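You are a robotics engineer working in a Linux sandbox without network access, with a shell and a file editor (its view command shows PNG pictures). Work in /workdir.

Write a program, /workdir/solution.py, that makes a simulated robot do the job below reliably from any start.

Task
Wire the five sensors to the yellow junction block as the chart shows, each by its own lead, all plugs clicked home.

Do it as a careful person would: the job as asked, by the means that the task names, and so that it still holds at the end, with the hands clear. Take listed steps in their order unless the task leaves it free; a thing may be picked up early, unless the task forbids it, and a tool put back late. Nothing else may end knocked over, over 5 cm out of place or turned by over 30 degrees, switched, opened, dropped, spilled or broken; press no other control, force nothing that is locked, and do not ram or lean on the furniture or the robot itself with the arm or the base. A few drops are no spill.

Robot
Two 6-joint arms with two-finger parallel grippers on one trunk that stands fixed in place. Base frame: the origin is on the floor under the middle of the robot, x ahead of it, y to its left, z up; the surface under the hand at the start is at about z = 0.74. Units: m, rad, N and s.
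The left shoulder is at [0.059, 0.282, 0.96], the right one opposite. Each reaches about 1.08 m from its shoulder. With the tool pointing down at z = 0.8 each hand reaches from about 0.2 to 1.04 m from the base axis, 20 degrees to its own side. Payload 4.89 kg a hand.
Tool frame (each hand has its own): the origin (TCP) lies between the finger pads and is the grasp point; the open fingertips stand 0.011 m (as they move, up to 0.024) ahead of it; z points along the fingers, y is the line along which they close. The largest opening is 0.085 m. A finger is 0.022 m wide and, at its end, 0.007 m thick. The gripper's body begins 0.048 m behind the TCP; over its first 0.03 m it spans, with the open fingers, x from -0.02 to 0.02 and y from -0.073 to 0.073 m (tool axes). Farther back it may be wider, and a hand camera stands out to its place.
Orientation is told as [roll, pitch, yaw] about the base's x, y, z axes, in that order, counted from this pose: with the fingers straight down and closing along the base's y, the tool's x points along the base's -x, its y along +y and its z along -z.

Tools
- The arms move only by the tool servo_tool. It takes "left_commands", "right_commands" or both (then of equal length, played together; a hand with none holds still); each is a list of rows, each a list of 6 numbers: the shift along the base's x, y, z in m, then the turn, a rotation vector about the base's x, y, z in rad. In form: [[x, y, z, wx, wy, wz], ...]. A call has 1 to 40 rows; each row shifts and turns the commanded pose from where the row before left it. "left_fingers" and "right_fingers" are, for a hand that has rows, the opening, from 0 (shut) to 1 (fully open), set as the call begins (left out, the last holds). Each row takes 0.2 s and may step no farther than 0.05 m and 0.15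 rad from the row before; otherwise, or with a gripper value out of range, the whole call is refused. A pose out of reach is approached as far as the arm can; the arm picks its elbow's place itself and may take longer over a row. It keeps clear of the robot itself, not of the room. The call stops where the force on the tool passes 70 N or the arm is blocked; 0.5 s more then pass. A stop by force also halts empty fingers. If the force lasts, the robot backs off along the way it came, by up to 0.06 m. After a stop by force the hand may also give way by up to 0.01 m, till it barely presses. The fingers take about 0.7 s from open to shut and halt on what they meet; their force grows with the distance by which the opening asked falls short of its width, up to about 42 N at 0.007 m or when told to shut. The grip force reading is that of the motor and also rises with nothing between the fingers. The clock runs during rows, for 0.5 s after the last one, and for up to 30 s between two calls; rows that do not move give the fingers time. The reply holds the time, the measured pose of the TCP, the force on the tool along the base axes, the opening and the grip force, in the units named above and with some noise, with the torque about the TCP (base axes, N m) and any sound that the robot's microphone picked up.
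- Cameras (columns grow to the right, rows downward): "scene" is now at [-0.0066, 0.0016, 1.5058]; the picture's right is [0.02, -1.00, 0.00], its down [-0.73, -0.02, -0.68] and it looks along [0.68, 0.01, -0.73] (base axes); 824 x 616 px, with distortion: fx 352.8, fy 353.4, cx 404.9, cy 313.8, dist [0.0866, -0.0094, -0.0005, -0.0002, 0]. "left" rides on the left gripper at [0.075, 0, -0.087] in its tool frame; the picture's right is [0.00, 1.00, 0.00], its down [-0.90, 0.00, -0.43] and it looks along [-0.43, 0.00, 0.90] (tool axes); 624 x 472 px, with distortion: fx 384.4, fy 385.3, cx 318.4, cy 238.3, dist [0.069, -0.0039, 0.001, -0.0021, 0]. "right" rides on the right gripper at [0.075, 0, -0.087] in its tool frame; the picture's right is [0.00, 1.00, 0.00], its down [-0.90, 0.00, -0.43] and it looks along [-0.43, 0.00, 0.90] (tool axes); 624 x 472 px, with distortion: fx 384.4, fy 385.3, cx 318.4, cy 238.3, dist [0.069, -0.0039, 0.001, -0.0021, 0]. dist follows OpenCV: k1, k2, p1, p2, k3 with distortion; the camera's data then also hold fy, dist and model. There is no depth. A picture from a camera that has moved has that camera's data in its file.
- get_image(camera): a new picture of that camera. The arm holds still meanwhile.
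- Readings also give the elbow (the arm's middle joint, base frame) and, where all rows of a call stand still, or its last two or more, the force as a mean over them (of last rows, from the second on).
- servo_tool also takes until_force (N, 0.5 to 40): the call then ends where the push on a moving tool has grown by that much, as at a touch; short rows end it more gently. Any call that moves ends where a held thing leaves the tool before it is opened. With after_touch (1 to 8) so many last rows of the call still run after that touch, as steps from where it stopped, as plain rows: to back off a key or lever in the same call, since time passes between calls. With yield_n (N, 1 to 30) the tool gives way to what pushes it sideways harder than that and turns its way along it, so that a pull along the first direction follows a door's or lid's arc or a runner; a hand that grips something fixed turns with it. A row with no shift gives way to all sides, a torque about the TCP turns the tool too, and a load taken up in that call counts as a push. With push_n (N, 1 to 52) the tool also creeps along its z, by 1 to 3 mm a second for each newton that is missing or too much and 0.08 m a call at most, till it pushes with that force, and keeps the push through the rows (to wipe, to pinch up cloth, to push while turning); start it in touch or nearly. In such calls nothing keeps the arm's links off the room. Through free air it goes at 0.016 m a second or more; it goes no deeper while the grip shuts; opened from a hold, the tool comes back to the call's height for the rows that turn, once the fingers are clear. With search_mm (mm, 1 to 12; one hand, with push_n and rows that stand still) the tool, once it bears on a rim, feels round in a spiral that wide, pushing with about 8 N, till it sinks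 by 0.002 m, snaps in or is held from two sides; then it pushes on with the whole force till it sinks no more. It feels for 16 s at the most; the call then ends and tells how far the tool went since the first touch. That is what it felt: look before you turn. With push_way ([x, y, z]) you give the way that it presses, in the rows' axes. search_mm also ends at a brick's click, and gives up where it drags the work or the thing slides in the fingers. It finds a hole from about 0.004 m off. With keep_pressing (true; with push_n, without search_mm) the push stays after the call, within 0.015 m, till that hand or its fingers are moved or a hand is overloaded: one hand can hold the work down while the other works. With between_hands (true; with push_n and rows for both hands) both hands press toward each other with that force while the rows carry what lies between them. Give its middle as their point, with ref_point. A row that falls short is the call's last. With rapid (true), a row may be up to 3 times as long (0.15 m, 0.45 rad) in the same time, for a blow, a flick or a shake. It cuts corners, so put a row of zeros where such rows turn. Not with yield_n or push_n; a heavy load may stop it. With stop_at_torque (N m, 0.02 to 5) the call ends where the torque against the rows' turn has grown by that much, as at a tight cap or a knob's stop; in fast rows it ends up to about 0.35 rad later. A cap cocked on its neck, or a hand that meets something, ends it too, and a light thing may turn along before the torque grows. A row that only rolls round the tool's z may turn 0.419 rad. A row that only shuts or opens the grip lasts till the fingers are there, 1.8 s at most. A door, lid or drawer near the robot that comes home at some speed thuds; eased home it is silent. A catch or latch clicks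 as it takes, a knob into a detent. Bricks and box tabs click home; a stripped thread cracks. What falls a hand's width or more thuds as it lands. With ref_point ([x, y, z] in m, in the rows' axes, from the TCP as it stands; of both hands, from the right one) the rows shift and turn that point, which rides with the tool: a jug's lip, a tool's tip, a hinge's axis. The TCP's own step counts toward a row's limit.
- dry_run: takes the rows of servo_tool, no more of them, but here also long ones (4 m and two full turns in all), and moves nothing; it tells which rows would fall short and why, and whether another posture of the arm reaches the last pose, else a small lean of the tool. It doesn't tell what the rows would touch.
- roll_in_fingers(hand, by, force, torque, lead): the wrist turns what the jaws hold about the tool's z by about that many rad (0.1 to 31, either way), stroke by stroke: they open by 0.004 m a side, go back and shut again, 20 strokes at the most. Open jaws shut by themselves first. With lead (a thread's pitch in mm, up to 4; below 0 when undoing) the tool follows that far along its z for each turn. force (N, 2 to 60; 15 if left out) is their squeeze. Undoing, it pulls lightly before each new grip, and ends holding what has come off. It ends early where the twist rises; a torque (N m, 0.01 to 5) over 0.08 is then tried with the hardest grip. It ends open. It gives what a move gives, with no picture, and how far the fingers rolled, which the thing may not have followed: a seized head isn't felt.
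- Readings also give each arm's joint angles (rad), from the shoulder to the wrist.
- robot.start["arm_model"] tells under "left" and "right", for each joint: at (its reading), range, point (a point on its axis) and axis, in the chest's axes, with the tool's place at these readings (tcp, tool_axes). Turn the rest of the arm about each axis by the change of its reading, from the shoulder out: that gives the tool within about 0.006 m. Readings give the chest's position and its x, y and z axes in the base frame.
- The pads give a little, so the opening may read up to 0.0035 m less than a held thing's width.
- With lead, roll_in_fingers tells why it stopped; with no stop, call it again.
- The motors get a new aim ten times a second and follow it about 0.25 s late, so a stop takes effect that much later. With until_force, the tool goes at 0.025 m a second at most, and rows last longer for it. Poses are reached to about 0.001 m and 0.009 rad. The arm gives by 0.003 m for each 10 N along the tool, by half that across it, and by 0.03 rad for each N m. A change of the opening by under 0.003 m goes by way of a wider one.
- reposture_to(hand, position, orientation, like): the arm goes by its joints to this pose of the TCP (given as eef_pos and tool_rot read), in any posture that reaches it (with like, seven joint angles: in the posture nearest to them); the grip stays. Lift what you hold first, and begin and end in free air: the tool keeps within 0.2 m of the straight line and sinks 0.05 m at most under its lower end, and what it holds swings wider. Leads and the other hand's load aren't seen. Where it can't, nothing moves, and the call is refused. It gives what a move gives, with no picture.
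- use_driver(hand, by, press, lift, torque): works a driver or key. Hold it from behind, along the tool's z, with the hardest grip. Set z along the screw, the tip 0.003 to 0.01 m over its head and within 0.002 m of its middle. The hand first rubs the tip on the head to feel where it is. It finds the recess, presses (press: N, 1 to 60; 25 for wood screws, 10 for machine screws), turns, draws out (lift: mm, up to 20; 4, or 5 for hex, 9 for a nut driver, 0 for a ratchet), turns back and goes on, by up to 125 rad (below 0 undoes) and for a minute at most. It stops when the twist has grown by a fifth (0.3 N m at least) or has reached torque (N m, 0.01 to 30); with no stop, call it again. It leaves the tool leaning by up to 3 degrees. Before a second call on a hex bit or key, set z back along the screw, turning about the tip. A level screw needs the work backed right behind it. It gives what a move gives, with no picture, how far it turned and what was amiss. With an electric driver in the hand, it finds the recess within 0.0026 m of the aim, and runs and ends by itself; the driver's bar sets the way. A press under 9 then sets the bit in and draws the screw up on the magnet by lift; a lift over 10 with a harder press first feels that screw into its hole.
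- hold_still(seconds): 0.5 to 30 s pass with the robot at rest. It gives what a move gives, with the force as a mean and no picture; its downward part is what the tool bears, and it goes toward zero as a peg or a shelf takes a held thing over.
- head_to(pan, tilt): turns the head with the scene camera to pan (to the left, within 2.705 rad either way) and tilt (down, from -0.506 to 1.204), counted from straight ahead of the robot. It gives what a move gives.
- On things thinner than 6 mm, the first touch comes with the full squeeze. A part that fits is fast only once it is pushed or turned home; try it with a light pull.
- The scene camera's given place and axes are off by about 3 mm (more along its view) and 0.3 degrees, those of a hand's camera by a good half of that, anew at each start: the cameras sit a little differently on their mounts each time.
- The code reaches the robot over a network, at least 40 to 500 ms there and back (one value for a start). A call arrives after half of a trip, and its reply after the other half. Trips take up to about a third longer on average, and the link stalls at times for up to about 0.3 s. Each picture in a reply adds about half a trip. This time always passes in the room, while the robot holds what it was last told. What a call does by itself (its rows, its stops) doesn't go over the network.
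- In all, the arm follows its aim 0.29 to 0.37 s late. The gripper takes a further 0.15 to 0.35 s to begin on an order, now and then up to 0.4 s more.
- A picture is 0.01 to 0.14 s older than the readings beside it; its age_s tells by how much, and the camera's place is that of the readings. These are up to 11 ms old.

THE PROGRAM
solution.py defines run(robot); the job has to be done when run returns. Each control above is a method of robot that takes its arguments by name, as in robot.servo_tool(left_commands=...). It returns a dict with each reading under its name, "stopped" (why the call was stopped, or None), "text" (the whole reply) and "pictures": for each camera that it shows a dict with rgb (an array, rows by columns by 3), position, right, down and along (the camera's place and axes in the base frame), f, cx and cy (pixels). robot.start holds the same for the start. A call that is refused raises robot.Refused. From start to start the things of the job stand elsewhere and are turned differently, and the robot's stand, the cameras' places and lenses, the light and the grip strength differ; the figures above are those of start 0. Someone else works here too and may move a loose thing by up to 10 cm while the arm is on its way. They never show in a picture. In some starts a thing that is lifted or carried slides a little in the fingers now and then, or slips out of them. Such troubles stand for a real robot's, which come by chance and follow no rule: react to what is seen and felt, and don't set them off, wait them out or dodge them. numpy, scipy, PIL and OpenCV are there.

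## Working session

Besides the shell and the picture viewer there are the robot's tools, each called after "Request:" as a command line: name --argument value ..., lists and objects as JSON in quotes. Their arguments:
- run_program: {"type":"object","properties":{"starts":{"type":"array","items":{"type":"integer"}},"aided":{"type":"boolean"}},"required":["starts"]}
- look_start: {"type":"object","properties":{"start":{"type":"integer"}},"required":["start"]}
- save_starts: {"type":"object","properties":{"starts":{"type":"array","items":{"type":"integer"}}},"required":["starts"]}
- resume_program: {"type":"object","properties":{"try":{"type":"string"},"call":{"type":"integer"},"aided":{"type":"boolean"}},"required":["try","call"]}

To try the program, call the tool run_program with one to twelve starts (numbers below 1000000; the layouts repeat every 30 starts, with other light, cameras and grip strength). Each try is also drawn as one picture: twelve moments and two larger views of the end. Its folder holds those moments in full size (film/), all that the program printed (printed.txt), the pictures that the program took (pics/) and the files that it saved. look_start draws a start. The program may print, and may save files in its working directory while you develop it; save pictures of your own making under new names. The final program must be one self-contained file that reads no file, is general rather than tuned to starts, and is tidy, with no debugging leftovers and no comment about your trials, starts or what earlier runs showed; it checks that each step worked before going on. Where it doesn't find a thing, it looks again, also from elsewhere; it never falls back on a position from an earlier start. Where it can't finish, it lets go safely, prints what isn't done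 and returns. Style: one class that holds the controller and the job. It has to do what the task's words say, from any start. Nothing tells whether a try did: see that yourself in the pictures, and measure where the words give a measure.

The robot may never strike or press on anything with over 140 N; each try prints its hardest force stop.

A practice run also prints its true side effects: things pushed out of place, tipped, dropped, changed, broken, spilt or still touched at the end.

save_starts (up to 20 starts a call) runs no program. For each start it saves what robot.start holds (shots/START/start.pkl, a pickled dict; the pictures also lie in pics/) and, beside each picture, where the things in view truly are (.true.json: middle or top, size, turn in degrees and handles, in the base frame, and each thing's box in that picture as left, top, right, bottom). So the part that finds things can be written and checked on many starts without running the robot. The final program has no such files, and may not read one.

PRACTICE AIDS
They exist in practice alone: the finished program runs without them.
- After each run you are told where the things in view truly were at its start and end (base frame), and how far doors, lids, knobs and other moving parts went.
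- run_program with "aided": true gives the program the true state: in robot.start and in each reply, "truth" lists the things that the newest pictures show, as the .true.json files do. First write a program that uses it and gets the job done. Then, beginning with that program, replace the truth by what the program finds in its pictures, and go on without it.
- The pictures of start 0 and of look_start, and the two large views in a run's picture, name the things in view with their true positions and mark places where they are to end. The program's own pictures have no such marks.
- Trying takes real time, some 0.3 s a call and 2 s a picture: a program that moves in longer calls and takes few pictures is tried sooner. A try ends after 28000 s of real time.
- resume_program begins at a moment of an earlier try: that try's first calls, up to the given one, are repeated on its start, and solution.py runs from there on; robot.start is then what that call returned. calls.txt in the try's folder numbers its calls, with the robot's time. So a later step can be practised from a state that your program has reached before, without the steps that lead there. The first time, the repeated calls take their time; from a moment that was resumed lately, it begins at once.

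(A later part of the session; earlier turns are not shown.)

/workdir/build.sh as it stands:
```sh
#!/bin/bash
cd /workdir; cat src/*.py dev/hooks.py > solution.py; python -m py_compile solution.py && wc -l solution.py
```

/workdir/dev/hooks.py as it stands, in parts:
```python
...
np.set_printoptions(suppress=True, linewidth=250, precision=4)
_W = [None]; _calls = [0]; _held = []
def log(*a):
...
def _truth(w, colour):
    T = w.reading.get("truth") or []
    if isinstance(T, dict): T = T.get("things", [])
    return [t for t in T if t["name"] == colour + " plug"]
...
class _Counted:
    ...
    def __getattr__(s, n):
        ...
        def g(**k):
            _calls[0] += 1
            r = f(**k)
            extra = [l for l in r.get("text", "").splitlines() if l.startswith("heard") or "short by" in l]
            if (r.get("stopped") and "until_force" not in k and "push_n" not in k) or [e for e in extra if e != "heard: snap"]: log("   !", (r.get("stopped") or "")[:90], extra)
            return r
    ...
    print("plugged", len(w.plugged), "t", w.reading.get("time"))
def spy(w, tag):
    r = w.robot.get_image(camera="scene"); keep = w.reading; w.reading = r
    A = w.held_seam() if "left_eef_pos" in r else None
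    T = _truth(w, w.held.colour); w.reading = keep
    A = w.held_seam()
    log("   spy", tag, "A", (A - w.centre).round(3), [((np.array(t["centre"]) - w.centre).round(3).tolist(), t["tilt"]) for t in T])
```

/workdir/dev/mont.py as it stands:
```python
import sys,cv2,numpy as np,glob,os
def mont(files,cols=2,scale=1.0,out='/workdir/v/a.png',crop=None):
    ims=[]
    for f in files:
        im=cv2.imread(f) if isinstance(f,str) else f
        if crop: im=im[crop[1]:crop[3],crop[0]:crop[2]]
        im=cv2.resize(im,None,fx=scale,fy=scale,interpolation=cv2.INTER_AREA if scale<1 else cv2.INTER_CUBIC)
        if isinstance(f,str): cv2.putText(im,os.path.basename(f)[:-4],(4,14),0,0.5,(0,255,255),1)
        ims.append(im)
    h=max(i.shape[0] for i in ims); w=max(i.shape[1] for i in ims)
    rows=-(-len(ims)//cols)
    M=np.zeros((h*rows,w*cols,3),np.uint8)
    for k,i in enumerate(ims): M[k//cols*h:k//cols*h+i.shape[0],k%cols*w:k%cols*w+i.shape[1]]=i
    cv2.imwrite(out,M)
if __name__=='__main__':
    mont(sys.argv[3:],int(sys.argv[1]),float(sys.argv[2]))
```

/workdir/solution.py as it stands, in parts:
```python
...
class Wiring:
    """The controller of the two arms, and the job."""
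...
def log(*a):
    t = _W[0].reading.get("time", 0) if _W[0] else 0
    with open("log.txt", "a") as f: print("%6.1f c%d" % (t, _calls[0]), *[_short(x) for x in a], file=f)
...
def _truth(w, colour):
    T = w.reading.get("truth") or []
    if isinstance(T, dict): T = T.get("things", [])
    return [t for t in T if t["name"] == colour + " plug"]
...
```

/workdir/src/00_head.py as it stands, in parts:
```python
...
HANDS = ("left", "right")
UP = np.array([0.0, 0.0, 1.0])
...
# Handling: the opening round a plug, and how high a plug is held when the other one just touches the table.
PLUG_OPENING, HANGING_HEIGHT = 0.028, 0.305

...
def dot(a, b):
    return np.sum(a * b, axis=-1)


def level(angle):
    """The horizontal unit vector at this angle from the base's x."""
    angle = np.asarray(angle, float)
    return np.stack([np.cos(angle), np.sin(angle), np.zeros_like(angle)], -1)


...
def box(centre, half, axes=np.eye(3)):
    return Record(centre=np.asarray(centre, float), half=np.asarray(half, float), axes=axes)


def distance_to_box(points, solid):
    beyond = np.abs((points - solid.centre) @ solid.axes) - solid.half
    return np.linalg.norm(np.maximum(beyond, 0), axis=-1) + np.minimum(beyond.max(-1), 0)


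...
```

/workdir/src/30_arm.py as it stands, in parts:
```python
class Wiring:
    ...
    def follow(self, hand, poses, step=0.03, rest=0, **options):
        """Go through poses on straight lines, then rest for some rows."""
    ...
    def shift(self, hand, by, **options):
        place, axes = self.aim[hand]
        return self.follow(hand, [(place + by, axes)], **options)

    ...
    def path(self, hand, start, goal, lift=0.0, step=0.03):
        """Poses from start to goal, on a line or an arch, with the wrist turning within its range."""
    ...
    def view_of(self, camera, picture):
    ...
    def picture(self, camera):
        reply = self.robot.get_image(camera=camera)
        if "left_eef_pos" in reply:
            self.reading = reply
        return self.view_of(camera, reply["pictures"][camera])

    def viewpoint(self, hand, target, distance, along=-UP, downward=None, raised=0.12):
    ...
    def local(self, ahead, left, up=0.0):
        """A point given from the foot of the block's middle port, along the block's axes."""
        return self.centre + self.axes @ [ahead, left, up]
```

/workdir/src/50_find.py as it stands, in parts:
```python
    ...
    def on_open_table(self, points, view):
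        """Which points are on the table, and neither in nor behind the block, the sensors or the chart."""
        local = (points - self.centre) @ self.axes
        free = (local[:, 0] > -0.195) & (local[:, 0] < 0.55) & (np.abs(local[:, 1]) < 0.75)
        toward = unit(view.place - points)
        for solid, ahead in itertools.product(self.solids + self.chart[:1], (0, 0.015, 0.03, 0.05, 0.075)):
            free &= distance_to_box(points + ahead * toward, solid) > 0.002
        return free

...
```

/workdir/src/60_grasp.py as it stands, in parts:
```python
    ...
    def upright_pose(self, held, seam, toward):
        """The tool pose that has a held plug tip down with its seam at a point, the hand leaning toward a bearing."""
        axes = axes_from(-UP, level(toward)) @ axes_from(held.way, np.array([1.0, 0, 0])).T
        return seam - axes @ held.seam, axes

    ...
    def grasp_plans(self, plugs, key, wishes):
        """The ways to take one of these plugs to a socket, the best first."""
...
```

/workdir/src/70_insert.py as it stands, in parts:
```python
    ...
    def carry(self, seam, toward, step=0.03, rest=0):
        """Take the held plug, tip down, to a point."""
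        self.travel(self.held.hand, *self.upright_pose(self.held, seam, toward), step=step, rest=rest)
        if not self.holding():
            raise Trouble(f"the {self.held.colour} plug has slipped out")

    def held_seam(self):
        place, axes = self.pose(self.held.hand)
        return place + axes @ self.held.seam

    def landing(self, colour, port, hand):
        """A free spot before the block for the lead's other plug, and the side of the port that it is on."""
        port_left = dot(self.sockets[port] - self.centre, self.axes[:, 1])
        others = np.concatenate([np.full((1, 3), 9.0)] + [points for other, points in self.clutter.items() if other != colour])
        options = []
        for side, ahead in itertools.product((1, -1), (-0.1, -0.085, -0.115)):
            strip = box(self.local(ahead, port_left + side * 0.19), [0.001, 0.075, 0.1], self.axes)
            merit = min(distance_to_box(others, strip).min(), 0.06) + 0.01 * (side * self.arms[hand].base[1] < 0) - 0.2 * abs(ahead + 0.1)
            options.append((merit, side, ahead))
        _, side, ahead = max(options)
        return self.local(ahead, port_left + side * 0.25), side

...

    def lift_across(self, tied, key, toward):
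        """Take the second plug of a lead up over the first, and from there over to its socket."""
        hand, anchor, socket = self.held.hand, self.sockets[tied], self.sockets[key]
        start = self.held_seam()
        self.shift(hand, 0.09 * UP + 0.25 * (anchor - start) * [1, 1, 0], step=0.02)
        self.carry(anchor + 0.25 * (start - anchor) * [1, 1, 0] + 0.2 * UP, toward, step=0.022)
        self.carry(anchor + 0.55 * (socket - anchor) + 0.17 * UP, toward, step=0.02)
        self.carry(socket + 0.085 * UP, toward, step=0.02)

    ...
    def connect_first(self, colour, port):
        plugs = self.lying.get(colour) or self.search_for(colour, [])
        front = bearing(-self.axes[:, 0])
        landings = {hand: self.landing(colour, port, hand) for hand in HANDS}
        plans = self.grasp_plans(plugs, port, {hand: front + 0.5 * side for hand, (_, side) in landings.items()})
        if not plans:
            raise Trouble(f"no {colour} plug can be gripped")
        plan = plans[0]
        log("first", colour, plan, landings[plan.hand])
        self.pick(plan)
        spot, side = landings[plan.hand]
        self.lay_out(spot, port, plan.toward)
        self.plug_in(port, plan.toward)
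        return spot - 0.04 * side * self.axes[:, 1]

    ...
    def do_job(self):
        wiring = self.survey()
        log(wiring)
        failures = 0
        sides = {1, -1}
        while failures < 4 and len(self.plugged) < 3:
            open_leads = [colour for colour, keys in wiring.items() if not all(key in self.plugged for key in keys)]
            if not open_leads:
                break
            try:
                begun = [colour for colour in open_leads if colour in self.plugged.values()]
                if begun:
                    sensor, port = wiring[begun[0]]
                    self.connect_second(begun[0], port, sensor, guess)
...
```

View /workdir/v/a.png

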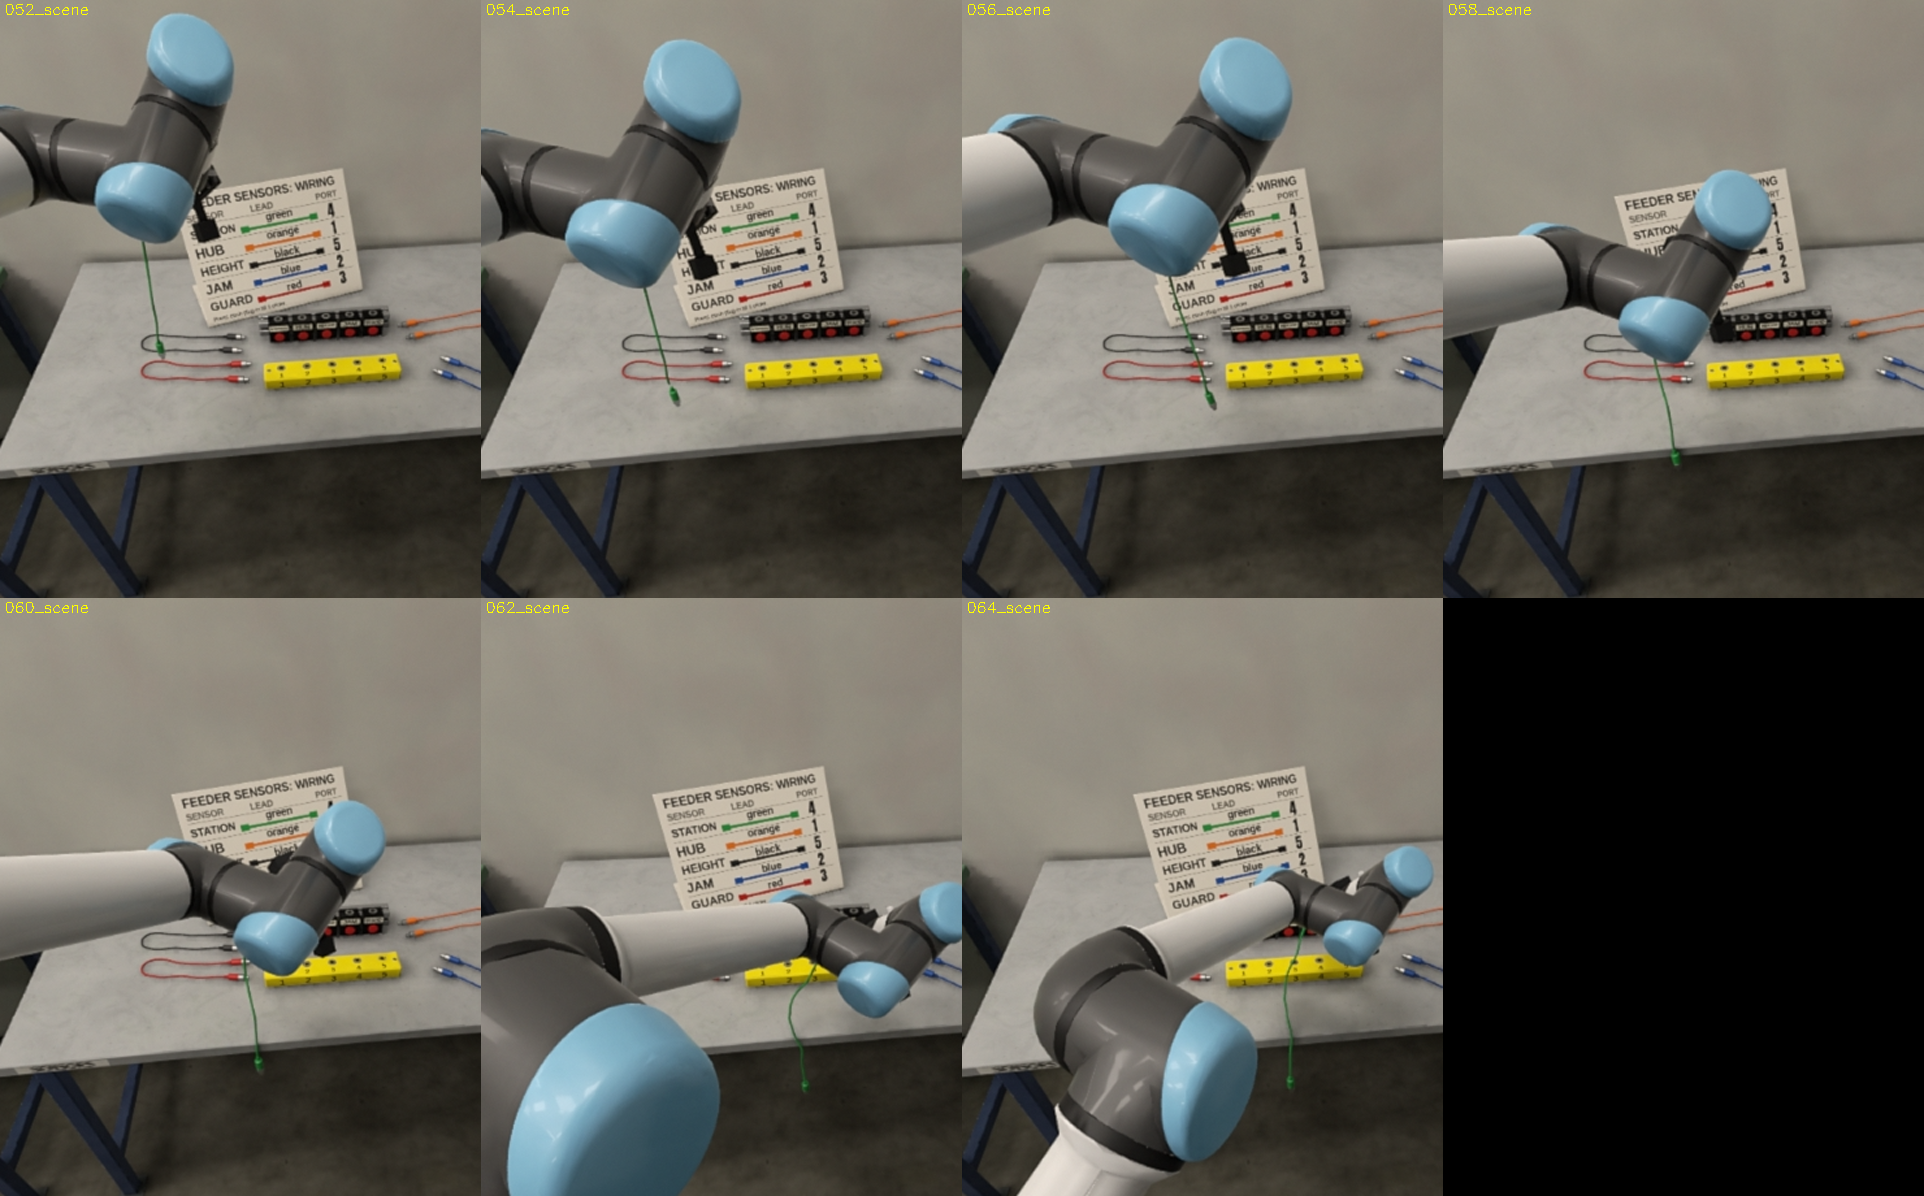

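```bash
cd /workdir; python - <<'EOF'
s=open('/workdir/src/70_insert.py').read()
a=s.index("    def landing(");b=s.index("    def lift_across")
s=s[:a]+'''    def landing(self, colour, port, start):
        """A free spot before the block for the lead's other plug, and the side of the port that it is on."""
        port_left = dot(self.sockets[port] - self.centre, self.axes[:, 1])
        others = np.concatenate([np.full((1, 3), 9.0)] + [points for other, points in self.clutter.items() if other != colour])
        options = []
        for side, away in itertools.product((1, -1), (0.21, 0.18, 0.24, 0.15)):
            spot = self.local(LANE, port_left + side * away)
            strip = box(spot - side * 0.02 * self.axes[:, 1], [0.001, 0.045, 0.1], self.axes)
            homeward = dot(start - self.centre, self.axes[:, 1]) * side > 0
            options.append((min(distance_to_box(others, strip).min(), 0.055) + 0.012 * homeward - 0.1 * abs(away - 0.21), side, spot))
        _, side, spot = max(options, key=lambda option: option[0])
        return spot, side

    def lay_out(self, spot, side, key, toward):
        """Trail the lead's other plug on its tip to a spot, and pay the cable out from there to a socket."""
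        hand, offset = self.held.hand, 0.045 * level(toward)
        (ahead, left, _), goal = (self.held_seam() - 0.06 * self.aim[hand][1] @ self.held.way - self.centre) @ self.axes, dot(spot - self.centre, self.axes[:, 1])
        home, socket = np.sign(left), dot(self.sockets[key] - self.centre, self.axes[:, 1])
        outside = home * max(abs(left), 0.24) if ahead > -0.05 else left
        self.shift(hand, 0.08 * UP, step=0.025)
        self.carry(self.local(max(ahead, LANE), outside, HANGING_HEIGHT - 0.07) + offset, toward, step=0.025)
        spy(self, "lifted")
        trailing = HANGING_HEIGHT - 0.022
        course = [(max(ahead, LANE), outside, trailing), (LANE, outside, trailing)]
        if side * (outside - goal) < 0.07:
            course += [(LANE, goal + side * 0.07, trailing), (LANE, goal + side * 0.05, HANGING_HEIGHT + 0.004)]
        course += [(LANE, goal - side * 0.03, trailing), (LANE, goal - side * 0.1, trailing - 0.045), (LANE + 0.015, socket, 0.2)]
        poses = [self.upright_pose(self.held, self.local(*point) + offset, toward) for point in course]
        poses.append(self.upright_pose(self.held, self.sockets[key] + 0.09 * UP, toward))
        for pose in poses:
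            self.follow(hand, [pose], step=0.02)
            spy(self, "lay")

'''+s[b:]
s=s.replace('''        landings = {hand: self.landing(colour, port, hand) for hand in HANDS}
        plans = self.grasp_plans(plugs, port, {hand: front + 0.5 * side for hand, (_, side) in landings.items()})
''','''        spot, side = self.landing(colour, port, plugs[0].seam)
        plans = self.grasp_plans(plugs, port, {hand: front + 0.4 * side for hand in HANDS})
''').replace('''plan, landings[plan.hand])''','''plan, (spot - self.centre).round(3), side)''').replace('''        spot, side = landings[plan.hand]
        self.lay_out(spot, port, plan.toward)''','''        self.lay_out(spot, side, port, plan.toward)''').replace("return spot - 0.04 * side * self.axes[:, 1]","return spot")
s=s.replace("len(self.plugged) < 3","len(self.plugged) < 5")
open('/workdir/src/70_insert.py','w').write(s)
s=open('/workdir/src/00_head.py').read()
s=s.replace("PLUG_OPENING, HANGING_HEIGHT = 0.028, 0.305","PLUG_OPENING, HANGING_HEIGHT = 0.028, 0.363\n\n# How far behind the ports the free lane along the block's front is.\nLANE = -0.095")
open('/workdir/src/00_head.py','w').write(s)
s=open('/workdir/src/50_find.py').read()
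s=s.replace("local[:, 0] > -0.195","local[:, 0] > -0.176")
open('/workdir/src/50_find.py','w').write(s)
EOF
./build.sh; python dev/mont.py 4 0.75 $(ls runs/012_start13/pics/*.png | grep -v scene | sed -n '10,17p')
```

```text
1220 solution.py
```

View /workdir/v/a.png

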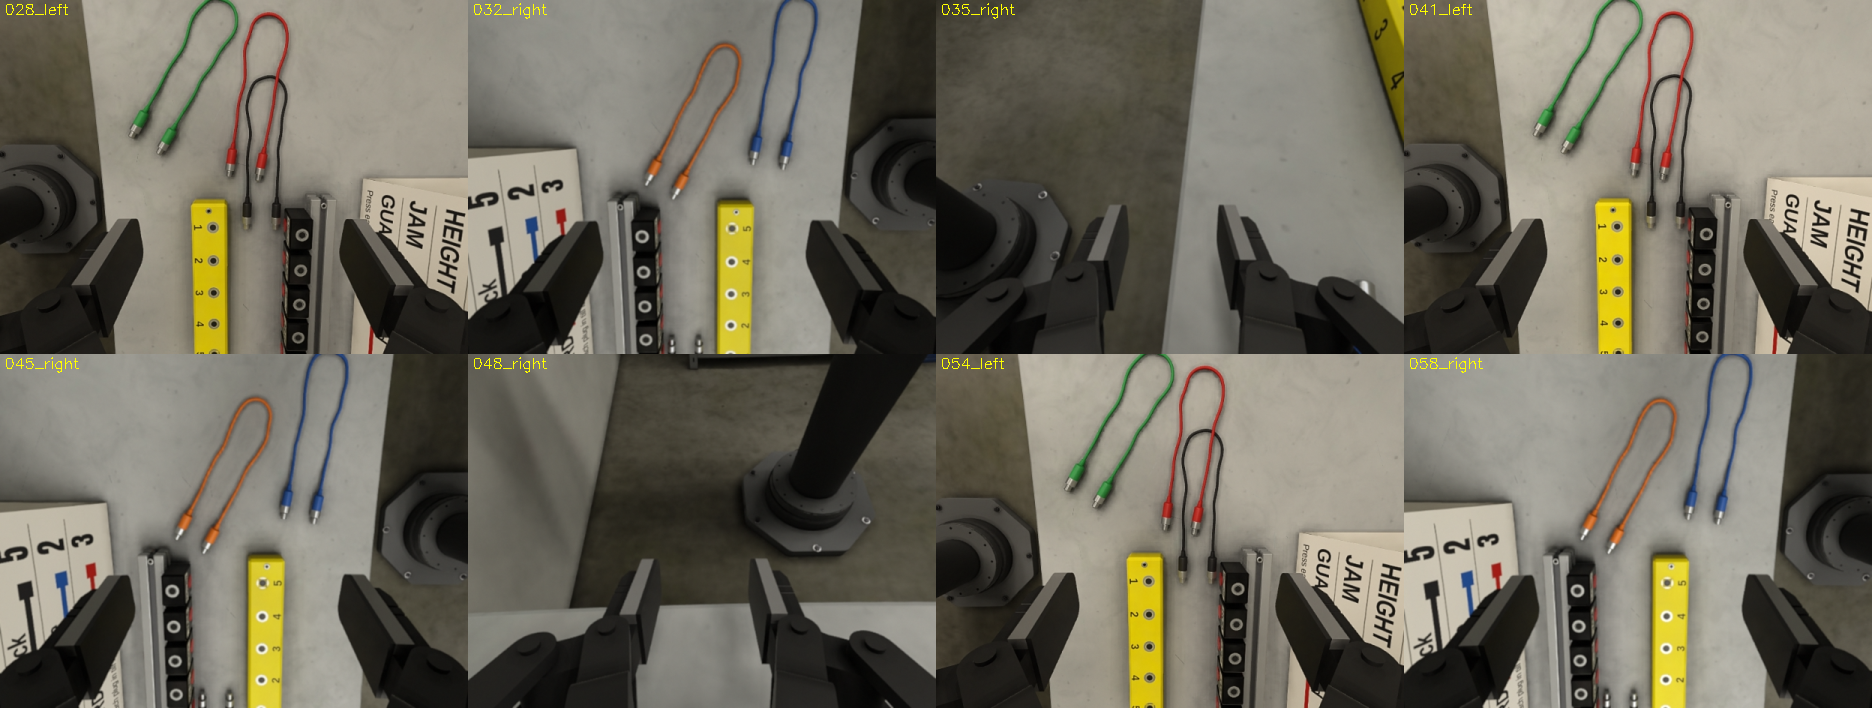

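Request:
run_program --starts '[5,13]' --aided true

```text
start 5: the program ran to its end; ended at 198 s after 86 calls; force stops 0; side effects: none; picture: runs/014_start5/film.png
truly, at the start (base frame, m): green lead middle [0.672, 0.23, 0.743]; green plug middle [0.676, 0.102, 0.747], turned -168.0 degrees; green plug middle [0.723, 0.112, 0.747], turned 13.0 degrees; orange lead middle [0.916, -0.437, 0.743]; orange plug middle [0.87, -0.317, 0.747], turned 11.0 degrees; orange plug middle [0.917, -0.308, 0.747], turned 11.0 degrees; black lead middle [0.906, 0.249, 0.743]; black plug middle [0.864, 0.128, 0.747], turned 171.0 degrees; black plug middle [0.912, 0.121, 0.747], turned -8.0 degrees; blue lead middle [0.679, -0.466, 0.743]; blue plug middle [0.732, -0.349, 0.747], turned -35.0 degrees; blue plug middle [0.772, -0.377, 0.747], turned 145.0 degrees; red lead middle [0.793, 0.234, 0.743]; red plug middle [0.766, 0.108, 0.747], turned 179.0 degrees; red plug middle [0.814, 0.107, 0.747], turned -1.0 degrees
truly, at the end (base frame, m): green lead middle [0.649, -0.096, 0.758]; green plug middle [0.57, -0.093, 0.582], turned -114.0 degrees; green plug middle [0.767, -0.156, 0.789], turned -156.0 degrees; orange lead middle [0.916, -0.437, 0.743]; orange plug middle [0.87, -0.317, 0.747], turned 11.0 degrees; orange plug middle [0.917, -0.308, 0.747], turned 11.0 degrees; black lead middle [0.906, 0.249, 0.743]; black plug middle [0.864, 0.128, 0.747], turned 171.0 degrees; black plug middle [0.912, 0.121, 0.747], turned -8.0 degrees; blue lead middle [0.679, -0.466, 0.743]; blue plug middle [0.732, -0.349, 0.747], turned -35.0 degrees; blue plug middle [0.772, -0.377, 0.747], turned 145.0 degrees; red lead middle [0.793, 0.234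, 0.743]; red plug middle [0.766, 0.108, 0.748], turned 179.0 degrees; red plug middle [0.814, 0.107, 0.747], turned -1.0 degrees
plugged 1 t 197.5

start 13: the program ran to its end; ended at 259 s after 114 calls; force stops 0; side effects: none; picture: runs/014_start13/film.png
truly, at the start (base frame, m): green lead middle [0.742, 0.417, 0.743]; green plug middle [0.654, 0.324, 0.747], turned 147.0 degrees; green plug middle [0.695, 0.298, 0.747], turned -32.0 degrees; orange lead middle [0.81, -0.251, 0.743]; orange plug middle [0.848, -0.128, 0.747], turned -28.0 degrees; orange plug middle [0.891, -0.151, 0.747], turned -28.0 degrees; black lead middle [0.848, 0.303, 0.743]; black plug middle [0.82, 0.178, 0.747], turned 179.0 degrees; black plug middle [0.868, 0.177, 0.747], turned -1.0 degrees; blue lead middle [0.685, -0.307, 0.743]; blue plug middle [0.681, -0.178, 0.747], turned -9.0 degrees; blue plug middle [0.729, -0.186, 0.747], turned 171.0 degrees; red lead middle [0.839, 0.387, 0.745]; red plug middle [0.794, 0.266, 0.747], turned 171.0 degrees; red plug middle [0.842, 0.259, 0.747], turned 169.0 degrees
truly, at the end (base frame, m): green lead middle [0.807, 0.063, 0.804]; green plug middle [0.766, -0.006, 0.789], turned -156.0 degrees; green plug middle [0.724, 0.029, 0.753], turned 175.0 degrees; orange lead middle [0.81, -0.251, 0.743]; orange plug middle [0.848, -0.128, 0.747], turned -28.0 degrees; orange plug middle [0.891, -0.151, 0.747], turned -28.0 degrees; black lead middle [0.848, 0.303, 0.743]; black plug middle [0.82, 0.178, 0.747], turned 179.0 degrees; black plug middle [0.868, 0.177, 0.747], turned -1.0 degrees; blue lead middle [0.685, -0.307, 0.743]; blue plug middle [0.681, -0.178, 0.747], turned -9.0 degrees; blue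 plug middle [0.729, -0.186, 0.747], turned 171.0 degrees; red lead middle [0.839, 0.387, 0.745]; red plug middle [0.794, 0.266, 0.747], turned 171.0 degrees; red plug middle [0.842, 0.259, 0.747], turned 169.0 degrees
plugged 1 t 258.6
```

```bash
cd /workdir; for s in 5 13; do grep -v -e close -e down -e pull -e pairing runs/014_start$s/log.txt | cut -c1-200 | tail -n +3 | head -32; done;  python - <<'EOF'
import sys,glob; sys.path.insert(0,'dev')
from mont import mont
f=sorted(glob.glob('runs/014_start5/pics/*scene.png'))[2:10]
mont(f,4,1.1,crop=(150,120,520,480))
EOF
```

```text
  77.6 c24 buried {'blue'} {'green': 2, 'black': 2, 'blue': 2, 'red': 2, 'orange': 2}
  77.6 c24 first green {cost=1.383 plug={colour=green seam=[0.7247 0.1068 0.7483] way=[ 0.2149 -0.9766  0.    ] doubt=0.0546} hand=left slant=0.6109 toward=3.5343} [-0.095  0.154  0.   ] 1
 104.4 c33   grip 0.0154 33.4 [0.  0.3 0.1] {colour=green seam=[-0.0012  0.      0.0281] way=[0.571  0.     0.8209] hand=left}
 112.7 c38    spy lifted A [-0.098  0.248  0.294] [([-0.018, 0.447, 0.023], 36), ([-0.097, 0.249, 0.3], 1)]
 114.6 c40    spy lay A [-0.097  0.248  0.342] [([-0.069, 0.324, 0.026], 0), ([-0.096, 0.249, 0.348], 1)]
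 116.3 c42    spy lay A [-0.135  0.249  0.342] [([-0.073, 0.32, 0.027], 2), ([-0.135, 0.249, 0.348], 1)]
 119.0 c44    spy lay A [-0.137  0.11   0.339] [([-0.04, 0.23, 0.027], 12), ([-0.137, 0.11, 0.345], 1)]
 121.4 c46    spy lay A [-0.137  0.04   0.295] [([-0.176, 0.291, 0.028], 39), ([-0.137, 0.041, 0.301], 1)]
 124.3 c48    spy lay A [-0.123 -0.072  0.201] [([-0.196, 0.013, -0.119], 2), ([-0.122, -0.071, 0.206], 1)]
 127.2 c50    spy lay A [-0.    -0.055  0.124] [([-0.208, 0.002, -0.118], 5), ([-0.001, -0.054, 0.129], 1)]
 138.8 c57   touch 0.0064 [-0.6  3.6  3.4] [-0.0005 -0.0006]
 144.2 c58   push True 0.0129 [1.3 0.  2.2] [ 0.0002 -0.001 ]
 158.2 c65 TROUBLE no green plug can be gripped
 165.5 c70 TROUBLE no green plug can be gripped
 172.9 c75 TROUBLE no green plug can be gripped
 180.0 c80 TROUBLE no green plug can be gripped
  79.0 c24 buried {'blue'} {'green': 2, 'black': 2, 'red': 2, 'orange': 2, 'blue': 2}
  79.0 c24 first green {cost=0.8827 plug={colour=green seam=[0.65   0.3191 0.7475] way=[-0.5422 -0.8403  0.    ] doubt=0.0586} hand=left slant=0.6109 toward=3.5343} [-0.094  0.154  0.   ] 1
 105.9 c33   grip 0.0148 42.0 [0.2 0.4 0.4] {colour=green seam=[-0.0025  0.      0.0268] way=[0.5694 0.     0.822 ] hand=left}
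 113.7 c38    spy lifted A [-0.126  0.301  0.294] [([-0.126, 0.301, 0.301], 1), ([-0.149, 0.458, 0.019], 54)]
 115.7 c40    spy lay A [-0.127  0.301  0.342] [([-0.127, 0.301, 0.349], 1), ([-0.129, 0.253, 0.027], 18)]
 117.2 c42    spy lay A [-0.136  0.302  0.343] [([-0.136, 0.302, 0.349], 1), ([-0.104, 0.321, 0.028], 9)]
 120.5 c44    spy lay A [-0.136  0.106  0.341] [([-0.136, 0.106, 0.348], 1), ([-0.107, 0.156, 0.028], 13)]
 122.8 c46    spy lay A [-0.136  0.038  0.296] [([-0.137, 0.038, 0.303], 1), ([-0.109, 0.164, 0.028], 0)]
 125.8 c48    spy lay A [-0.121 -0.073  0.201] [([-0.121, -0.073, 0.208], 1), ([-0.108, 0.163, 0.028], 2)]
 128.7 c50    spy lay A [-0.    -0.057  0.122] [([0.0, -0.057, 0.129], 1), ([-0.077, 0.139, 0.01], 83)]
 140.3 c57   touch 0.0053 [ 0.1 -1.7  4.6] [-0.0005 -0.0003]
 145.6 c58   push True 0.0141 [ 0.6 -0.3 -0.1] [ 0.0004 -0.0003]
 159.5 c65 second green {cost=2.3522 plug={colour=green seam=[0.6813 0.181  0.7475] way=[-0.5293  0.8484  0.    ] doubt=0.0332} hand=left slant=0.9599 toward=2.618} rel [-0.085  0.186 -0.025]
 174.9 c72   grip 0.0149 41.6 [-0.5  0.1  0. ] {colour=green seam=[0.0045 0.     0.0266] way=[0.8191 0.     0.5737] hand=left}
 199.2 c85   touch 0.0051 [-1.4  0.1  4.5] [-0.0005 -0.0001]
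 203.0 c86   push False 0.0055 [-2.8  1.3  4.4] [-0.0012  0.0008]
 212.1 c91 TROUBLE the green plug did not click home
 220.4 c97    !  ['heard: thud']
 224.8 c98 TROUBLE no green plug can be gripped
 232.7 c103 TROUBLE no green plug can be gripped
 240.5 c108 TROUBLE no green plug can be gripped
```

View /workdir/v/a.png

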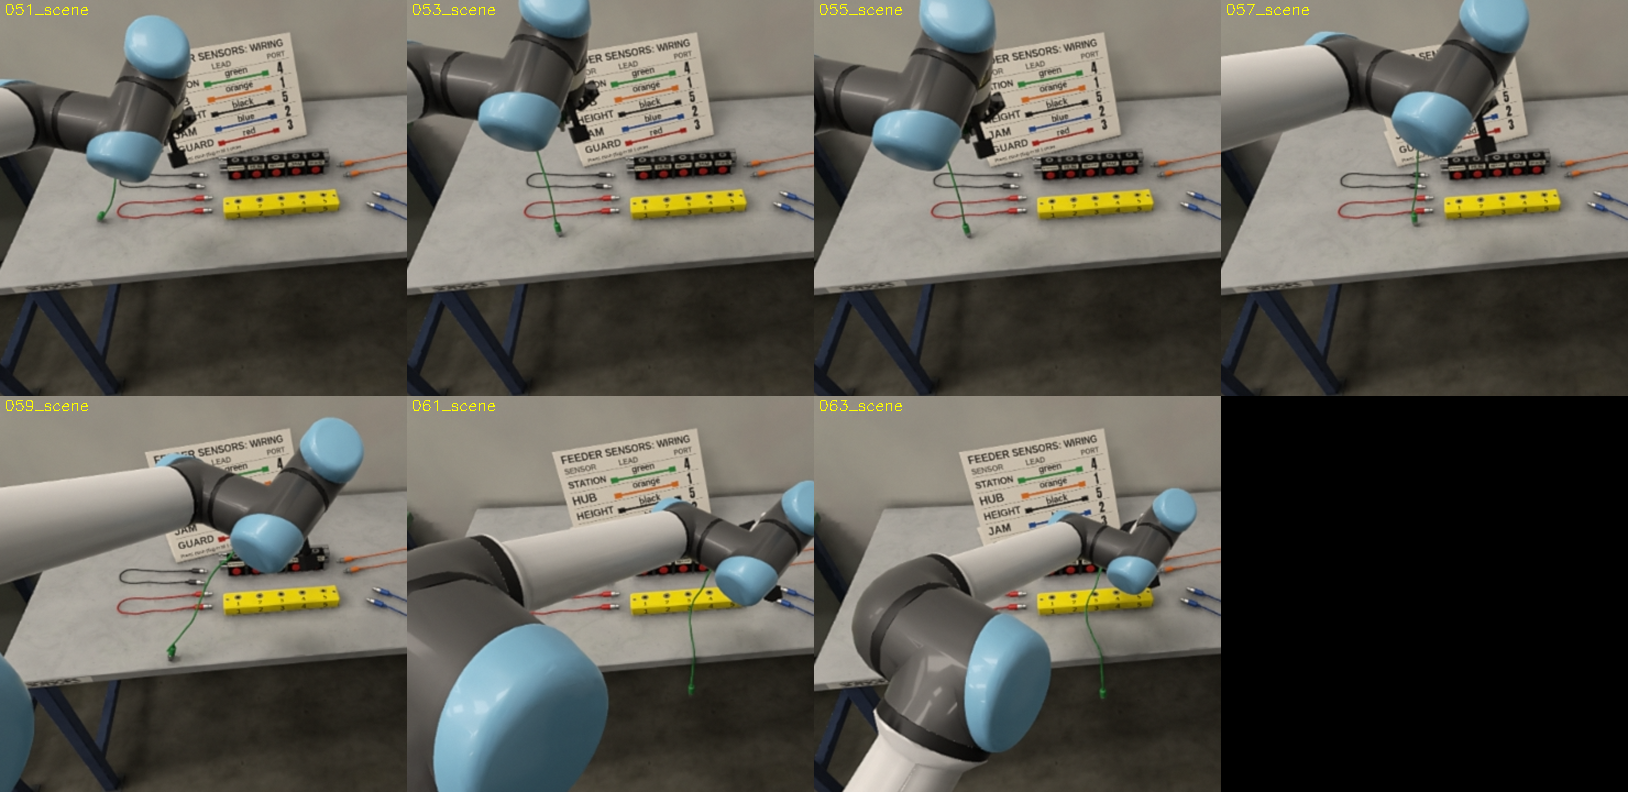

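```bash
cd /workdir; cat > dev/exp1.py <<'EOF'
def trace(w, tag):
    T = _truth(w, w.held.colour); A = w.held_seam()
    T = sorted(T, key=lambda t: -np.linalg.norm(t["centre"] - A))[:1]
    log("   tr", tag, "A", (A - w.centre).round(3), [((np.array(t["centre"]) - w.centre).round(3).tolist(), t["tilt"], t["yaw"]) for t in T])
def stepwise(w, pose, n, tag):
    hand = w.held.hand
    P = w.path(hand, w.aim[hand], pose, 0, 0.01)
    for k in range(n - 1, len(P) + n - 1, n):
        w.follow(hand, P[k - n + 1:k + 1], step=0.02)
        w.reading = w.robot.get_image(camera="scene")
        trace(w, tag)
def lay_out(self, spot, side, key, toward):
    hand = self.held.hand
    s = self.held_seam()
    up = lambda p: self.upright_pose(self.held, self.local(*p), toward)
    stepwise(self, (self.aim[hand][0] + 0.08 * UP, self.aim[hand][1]), 4, "lift")
    stepwise(self, up((-0.098, 0.248, 0.294)), 3, "turn")
    for k in range(3): self.reading = self.robot.get_image(camera="scene"); trace(self, "wait")
    stepwise(self, up((-0.137, 0.248, 0.342)), 3, "up")
    stepwise(self, up((-0.137, 0.11, 0.342)), 4, "drag")
    stepwise(self, up((-0.137, 0.04, 0.295)), 2, "down")
    stepwise(self, up((-0.123, -0.07, 0.2)), 3, "down2")
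    raise RuntimeError("end")
Wiring.lay_out = lay_out
EOF
./build.sh; cat dev/exp1.py >> solution.py
```

```text
1220 solution.py
```

Request:
run_program --starts '[5]' --aided true

```text
start 5: the program ran to its end; ended at 104 s after 36 calls; force stops 0; side effects: green lead b is still touched; picture: runs/015_start5/film.png
truly, at the start (base frame, m): green lead middle [0.672, 0.23, 0.743]; green plug middle [0.676, 0.102, 0.747], turned -168.0 degrees; green plug middle [0.723, 0.112, 0.747], turned 13.0 degrees; orange lead middle [0.916, -0.437, 0.743]; orange plug middle [0.87, -0.317, 0.747], turned 11.0 degrees; orange plug middle [0.917, -0.308, 0.747], turned 11.0 degrees; black lead middle [0.906, 0.249, 0.743]; black plug middle [0.864, 0.128, 0.747], turned 171.0 degrees; black plug middle [0.912, 0.121, 0.747], turned -8.0 degrees; blue lead middle [0.679, -0.466, 0.743]; blue plug middle [0.732, -0.349, 0.747], turned -35.0 degrees; blue plug middle [0.772, -0.377, 0.747], turned 145.0 degrees; red lead middle [0.793, 0.234, 0.743]; red plug middle [0.766, 0.108, 0.747], turned 179.0 degrees; red plug middle [0.814, 0.107, 0.747], turned -1.0 degrees
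truly, at the end (base frame, m): green lead middle [0.678, 0.227, 0.764]; green plug middle [0.674, 0.101, 0.747], turned -167.0 degrees; green plug middle [0.723, 0.111, 0.817], turned -172.0 degrees; orange lead middle [0.916, -0.437, 0.743]; orange plug middle [0.87, -0.317, 0.747], turned 11.0 degrees; orange plug middle [0.917, -0.308, 0.747], turned 11.0 degrees; black lead middle [0.906, 0.249, 0.743]; black plug middle [0.864, 0.128, 0.747], turned 171.0 degrees; black plug middle [0.912, 0.121, 0.747], turned -8.0 degrees; blue lead middle [0.679, -0.466, 0.743]; blue plug middle [0.732, -0.349, 0.747], turned -35.0 degrees; blue plug middle [0.772, -0.377, 0.747], turned 145.0 degrees; red lead middle [0.793, 0.234, 0.743]; red plug middle [0.766, 0.108, 0.747], turned 179.0 degrees; red plug middle [0.814, 0.107, 0.747], turned -1.0 degrees; wiring chart middle [1.11, 0.01, 0.873], turned -74.0 degrees
, axes = self.pose(self.held.hand)
                  ~~~~~~~~~^^^^^^^^^^^^^^^^
  File "solution.py", line 532, in pose
    turn = Rotation.from_euler("xyz", self.reading[hand + "_tool_rot"]).as_matrix()
                                      ~~~~~~~~~~~~^^^^^^^^^^^^^^^^^^^^
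KeyError: 'left_tool_rot'

plugged 0 t None
```

```bash
cd /workdir; python - <<'EOF'
s=open('dev/exp1.py').read()
s=s.replace('''        w.reading = w.robot.get_image(camera="scene")
        trace(w, tag)''','''        trace(w, tag + "-servo")
        w.reading["truth"] = w.robot.get_image(camera="scene")["truth"]
        trace(w, tag)''').replace('''self.reading = self.robot.get_image(camera="scene");''','''self.reading["truth"] = self.robot.get_image(camera="scene")["truth"];''')
open('dev/exp1.py','w').write(s)
s=open('src/30_arm.py').read()
s=s.replace('''        reply = self.robot.get_image(camera=camera)
        if "left_eef_pos" in reply:
            self.reading = reply
        return self.view_of(camera, reply["pictures"][camera])
''','''        return self.view_of(camera, self.robot.get_image(camera=camera)["pictures"][camera])
''')
open('src/30_arm.py','w').write(s)
s=open('dev/hooks.py').read()
s=s.replace('''            r = f(**k)
''','''            r = f(**k)
            if "truth" in r: _T[0] = r["truth"]
''').replace('''w.reading.get("truth") or []''','_T[0] or []').replace("_W = [None];","_W = [None]; _T = [None];")
s=s[:s.index("def spy")]+'''def spy(w, tag):
    w.robot.get_image(camera="scene")
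    log("   spy", tag, "A", (w.held_seam() - w.centre).round(3), [((np.array(t["centre"]) - w.centre).round(3).tolist(), t["tilt"]) for t in _truth(w, w.held.colour)])
'''
open('dev/hooks.py','w').write(s)
EOF
./build.sh; cat dev/exp1.py >> solution.py
```

```text
1215 solution.py
```

Request:
run_program --starts '[5]' --aided true

```text
start 5: the program ran to its end; ended at 150 s after 90 calls; force stops 0; side effects: green lead b is still touched; picture: runs/016_start5/film.png
truly, at the start (base frame, m): green lead middle [0.672, 0.23, 0.743]; green plug middle [0.676, 0.102, 0.747], turned -168.0 degrees; green plug middle [0.723, 0.112, 0.747], turned 13.0 degrees; orange lead middle [0.916, -0.437, 0.743]; orange plug middle [0.87, -0.317, 0.747], turned 11.0 degrees; orange plug middle [0.917, -0.308, 0.747], turned 11.0 degrees; black lead middle [0.906, 0.249, 0.743]; black plug middle [0.864, 0.128, 0.747], turned 171.0 degrees; black plug middle [0.912, 0.121, 0.747], turned -8.0 degrees; blue lead middle [0.679, -0.466, 0.743]; blue plug middle [0.732, -0.349, 0.747], turned -35.0 degrees; blue plug middle [0.772, -0.377, 0.747], turned 145.0 degrees; red lead middle [0.793, 0.234, 0.743]; red plug middle [0.766, 0.108, 0.747], turned 179.0 degrees; red plug middle [0.814, 0.107, 0.747], turned -1.0 degrees
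truly, at the end (base frame, m): green lead middle [0.698, -0.103, 0.879]; green plug middle [0.651, 0.022, 0.752], turned 29.0 degrees; green plug middle [0.641, -0.167, 0.949], turned -159.0 degrees; orange lead middle [0.916, -0.437, 0.743]; orange plug middle [0.87, -0.317, 0.747], turned 11.0 degrees; orange plug middle [0.917, -0.308, 0.747], turned 11.0 degrees; black plug middle [0.864, 0.128, 0.747], turned 171.0 degrees; blue lead middle [0.679, -0.466, 0.743]; blue plug middle [0.732, -0.349, 0.747], turned -35.0 degrees; blue plug middle [0.772, -0.377, 0.747], turned 145.0 degrees; red lead middle [0.793, 0.234, 0.743]; red plug middle [0.766, 0.108, 0.747], turned 179.0 degrees; red plug middle [0.814, 0.107, 0.747], turned -1.0 degrees
job
    guess = self.connect_first(colour, wiring[colour][1])
  File "solution.py", line 1108, in connect_first
    self.lay_out(spot, side, port, plan.toward)
    ~~~~~~~~~~~~^^^^^^^^^^^^^^^^^^^^^^^^^^^^^^^
  File "solution.py", line 1239, in lay_out
    raise RuntimeError("end")
RuntimeError: end

plugged 0 t 149.7
```

```bash
cd /workdir; grep " tr " runs/016_start5/log.txt | cut -c1-150 | awk 'NR<8 || !/servo/'
```

```text
 102.3 c36    tr lift-servo A [-0.042  0.205  0.076] [([-0.092, 0.201, 0.007], 90, -167.0)]
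 102.3 c37    tr lift A [-0.042  0.205  0.076] [([-0.092, 0.201, 0.007], 90, -167.0)]
 104.3 c38    tr lift-servo A [-0.041  0.205  0.116] [([-0.095, 0.2, 0.007], 90, -167.0)]
 104.3 c39    tr lift A [-0.041  0.205  0.116] [([-0.095, 0.2, 0.007], 90, -167.0)]
 106.2 c40    tr turn-servo A [-0.05   0.212  0.141] [([-0.097, 0.199, 0.007], 90, -172.0)]
 106.2 c41    tr turn A [-0.05   0.212  0.141] [([-0.097, 0.199, 0.007], 90, -172.0)]
 108.1 c42    tr turn-servo A [-0.059  0.218  0.167] [([-0.097, 0.199, 0.007], 90, -177.0)]
 108.1 c43    tr turn A [-0.059  0.218  0.167] [([-0.097, 0.199, 0.007], 90, -177.0)]
 110.0 c45    tr turn A [-0.069  0.226  0.191] [([-0.097, 0.197, 0.01], 79, -177.0)]
 111.9 c47    tr turn A [-0.077  0.233  0.218] [([-0.097, 0.197, 0.011], 73, 178.0)]
 113.8 c49    tr turn A [-0.085  0.24   0.246] [([-0.095, 0.221, 0.016], 59, 166.0)]
 115.7 c51    tr turn A [-0.093  0.246  0.276] [([-0.097, 0.216, 0.021], 46, 164.0)]
 117.4 c53    tr turn A [-0.098  0.251  0.296] [([-0.093, 0.242, 0.024], 33, 148.0)]
 117.4 c54    tr wait A [-0.098  0.251  0.296] [([-0.093, 0.243, 0.024], 34, 148.0)]
 117.4 c55    tr wait A [-0.098  0.251  0.296] [([-0.092, 0.243, 0.024], 34, 148.0)]
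 117.4 c56    tr wait A [-0.098  0.251  0.296] [([-0.092, 0.243, 0.024], 34, 148.0)]
 120.5 c58    tr up A [-0.115  0.251  0.316] [([-0.096, 0.241, 0.025], 28, 146.0)]
 122.4 c60    tr up A [-0.133  0.251  0.337] [([-0.109, 0.269, 0.026], 16, 135.0)]
 123.8 c62    tr up A [-0.138  0.251  0.343] [([-0.109, 0.268, 0.027], 11, 131.0)]
 126.0 c64    tr drag A [-0.14   0.211  0.343] [([-0.11, 0.264, 0.027], 3, 129.0)]
 128.2 c66    tr drag A [-0.138  0.172  0.343] [([-0.111, 0.256, 0.027], 6, 122.0)]
 130.2 c68    tr drag A [-0.139  0.133  0.343] [([-0.128, 0.199, 0.027], 1, 127.0)]
 131.9 c70    tr drag A [-0.14   0.112  0.343] [([-0.13, 0.194, 0.027], 3, 123.0)]
 133.6 c72    tr down A [-0.138  0.097  0.333] [([-0.129, 0.192, 0.027], 8, 123.0)]
 135.3 c74    tr down A [-0.139  0.08   0.323] [([-0.129, 0.192, 0.027], 8, 123.0)]
 137.0 c76    tr down A [-0.138  0.065  0.312] [([-0.129, 0.192, 0.027], 8, 123.0)]
 138.7 c78    tr down A [-0.138  0.049  0.302] [([-0.124, 0.184, 0.025], 27, 121.0)]
 140.1 c80    tr down A [-0.139  0.041  0.298] [([-0.125, 0.183, 0.025], 29, 122.0)]
 142.0 c82    tr down2 A [-0.136  0.019  0.279] [([-0.123, 0.177, 0.022], 41, 109.0)]
 144.0 c84    tr down2 A [-0.133 -0.002  0.259] [([-0.12, 0.173, 0.018], 54, 90.0)]
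 145.9 c86    tr down2 A [-0.13  -0.023  0.239] [([-0.119, 0.17, 0.014], 66, 51.0)]
 147.8 c88    tr down2 A [-0.127 -0.045  0.221] [([-0.115, 0.122, 0.011], 73, 29.0)]
 149.7 c90    tr down2 A [-0.125 -0.067  0.202] [([-0.115, 0.122, 0.011], 73, 29.0)]
```

```bash
cd /workdir; grep -n "" runs/014_start13/calls.txt | sed -n '80,96p' | cut -c1-260; sed -n '/second/,/TROUBLE/p' runs/014_start13/log.txt | cut -c1-200; python - <<'EOF'
import sys,glob,pickle; sys.path.insert(0,'dev')
from mont import mont
import numpy as np
H=pickle.load(open('runs/014_start13/held.pkl','rb'))
for h in H: print(h['call'],h['width'],[(t['centre'],t['tilt'],t['yaw']) for t in h['truth']], (h['pose'][0]+h['pose'][1]@(h['held'].seam-0.006*h['held'].way)).round(4))
f=[x for x in sorted(glob.glob('runs/014_start13/pics/*.png')) if 'scene' not in x]
mont(f[14:22],4,0.75)
EOF
```

```text
80:80 190.0 s get_image
81:81 191.8 s servo_tool
82:82 193.1 s servo_tool
83:83 194.4 s servo_tool
84:84 195.8 s servo_tool
85:85 199.2 s servo_tool
86:86 203.0 s servo_tool
87:87 204.3 s servo_tool
88:88 205.6 s servo_tool
89:89 206.9 s servo_tool
90:90 209.4 s servo_tool
91:91 212.1 s servo_tool
92:92 214.2 s servo_tool
93:93 216.1 s servo_tool
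94:94 217.6 s servo_tool
95:95 219.1 s servo_tool
96:96 220.4 s servo_tool
 159.5 c65 second green {cost=2.3522 plug={colour=green seam=[0.6813 0.181  0.7475] way=[-0.5293  0.8484  0.    ] doubt=0.0332} hand=left slant=0.9599 toward=2.618} rel [-0.085  0.186 -0.025]
 164.1 c67   close green [-0.0003  0.0014  0.    ] 1.0 0.06
 172.2 c71   down [ 0.0012  0.     -0.0002] [ 0.3 -0.1  1.1] None
 174.9 c72   grip 0.0149 41.6 [-0.5  0.1  0. ] {colour=green seam=[0.0045 0.     0.0266] way=[0.8191 0.     0.5737] hand=left}
 199.2 c85   touch 0.0051 [-1.4  0.1  4.5] [-0.0005 -0.0001]
 203.0 c86   push False 0.0055 [-2.8  1.3  4.4] [-0.0012  0.0008]
 209.4 c90   pull False 0.0054 -0.0028 [0.8 0.3 0. ]
 212.1 c91 TROUBLE the green plug did not click home
35 0.0148 [([0.653, 0.324, 0.778], 90, -25.0), ([0.695, 0.298, 0.747], 90, -32.0)] [0.6527 0.3234 0.7777]
52 0.0148 [([0.765, -0.005, 0.821], 1, -156.0), ([0.692, 0.187, 0.751], 75, -176.0)] [ 0.765  -0.0055  0.8204]
74 0.0149 [([0.687, 0.176, 0.783], 72, 91.0)] [0.6853 0.178  0.7782]
80 0.0149 [([0.899, 0.164, 0.85], 18, 138.0)] [0.9025 0.1613 0.8474]
```

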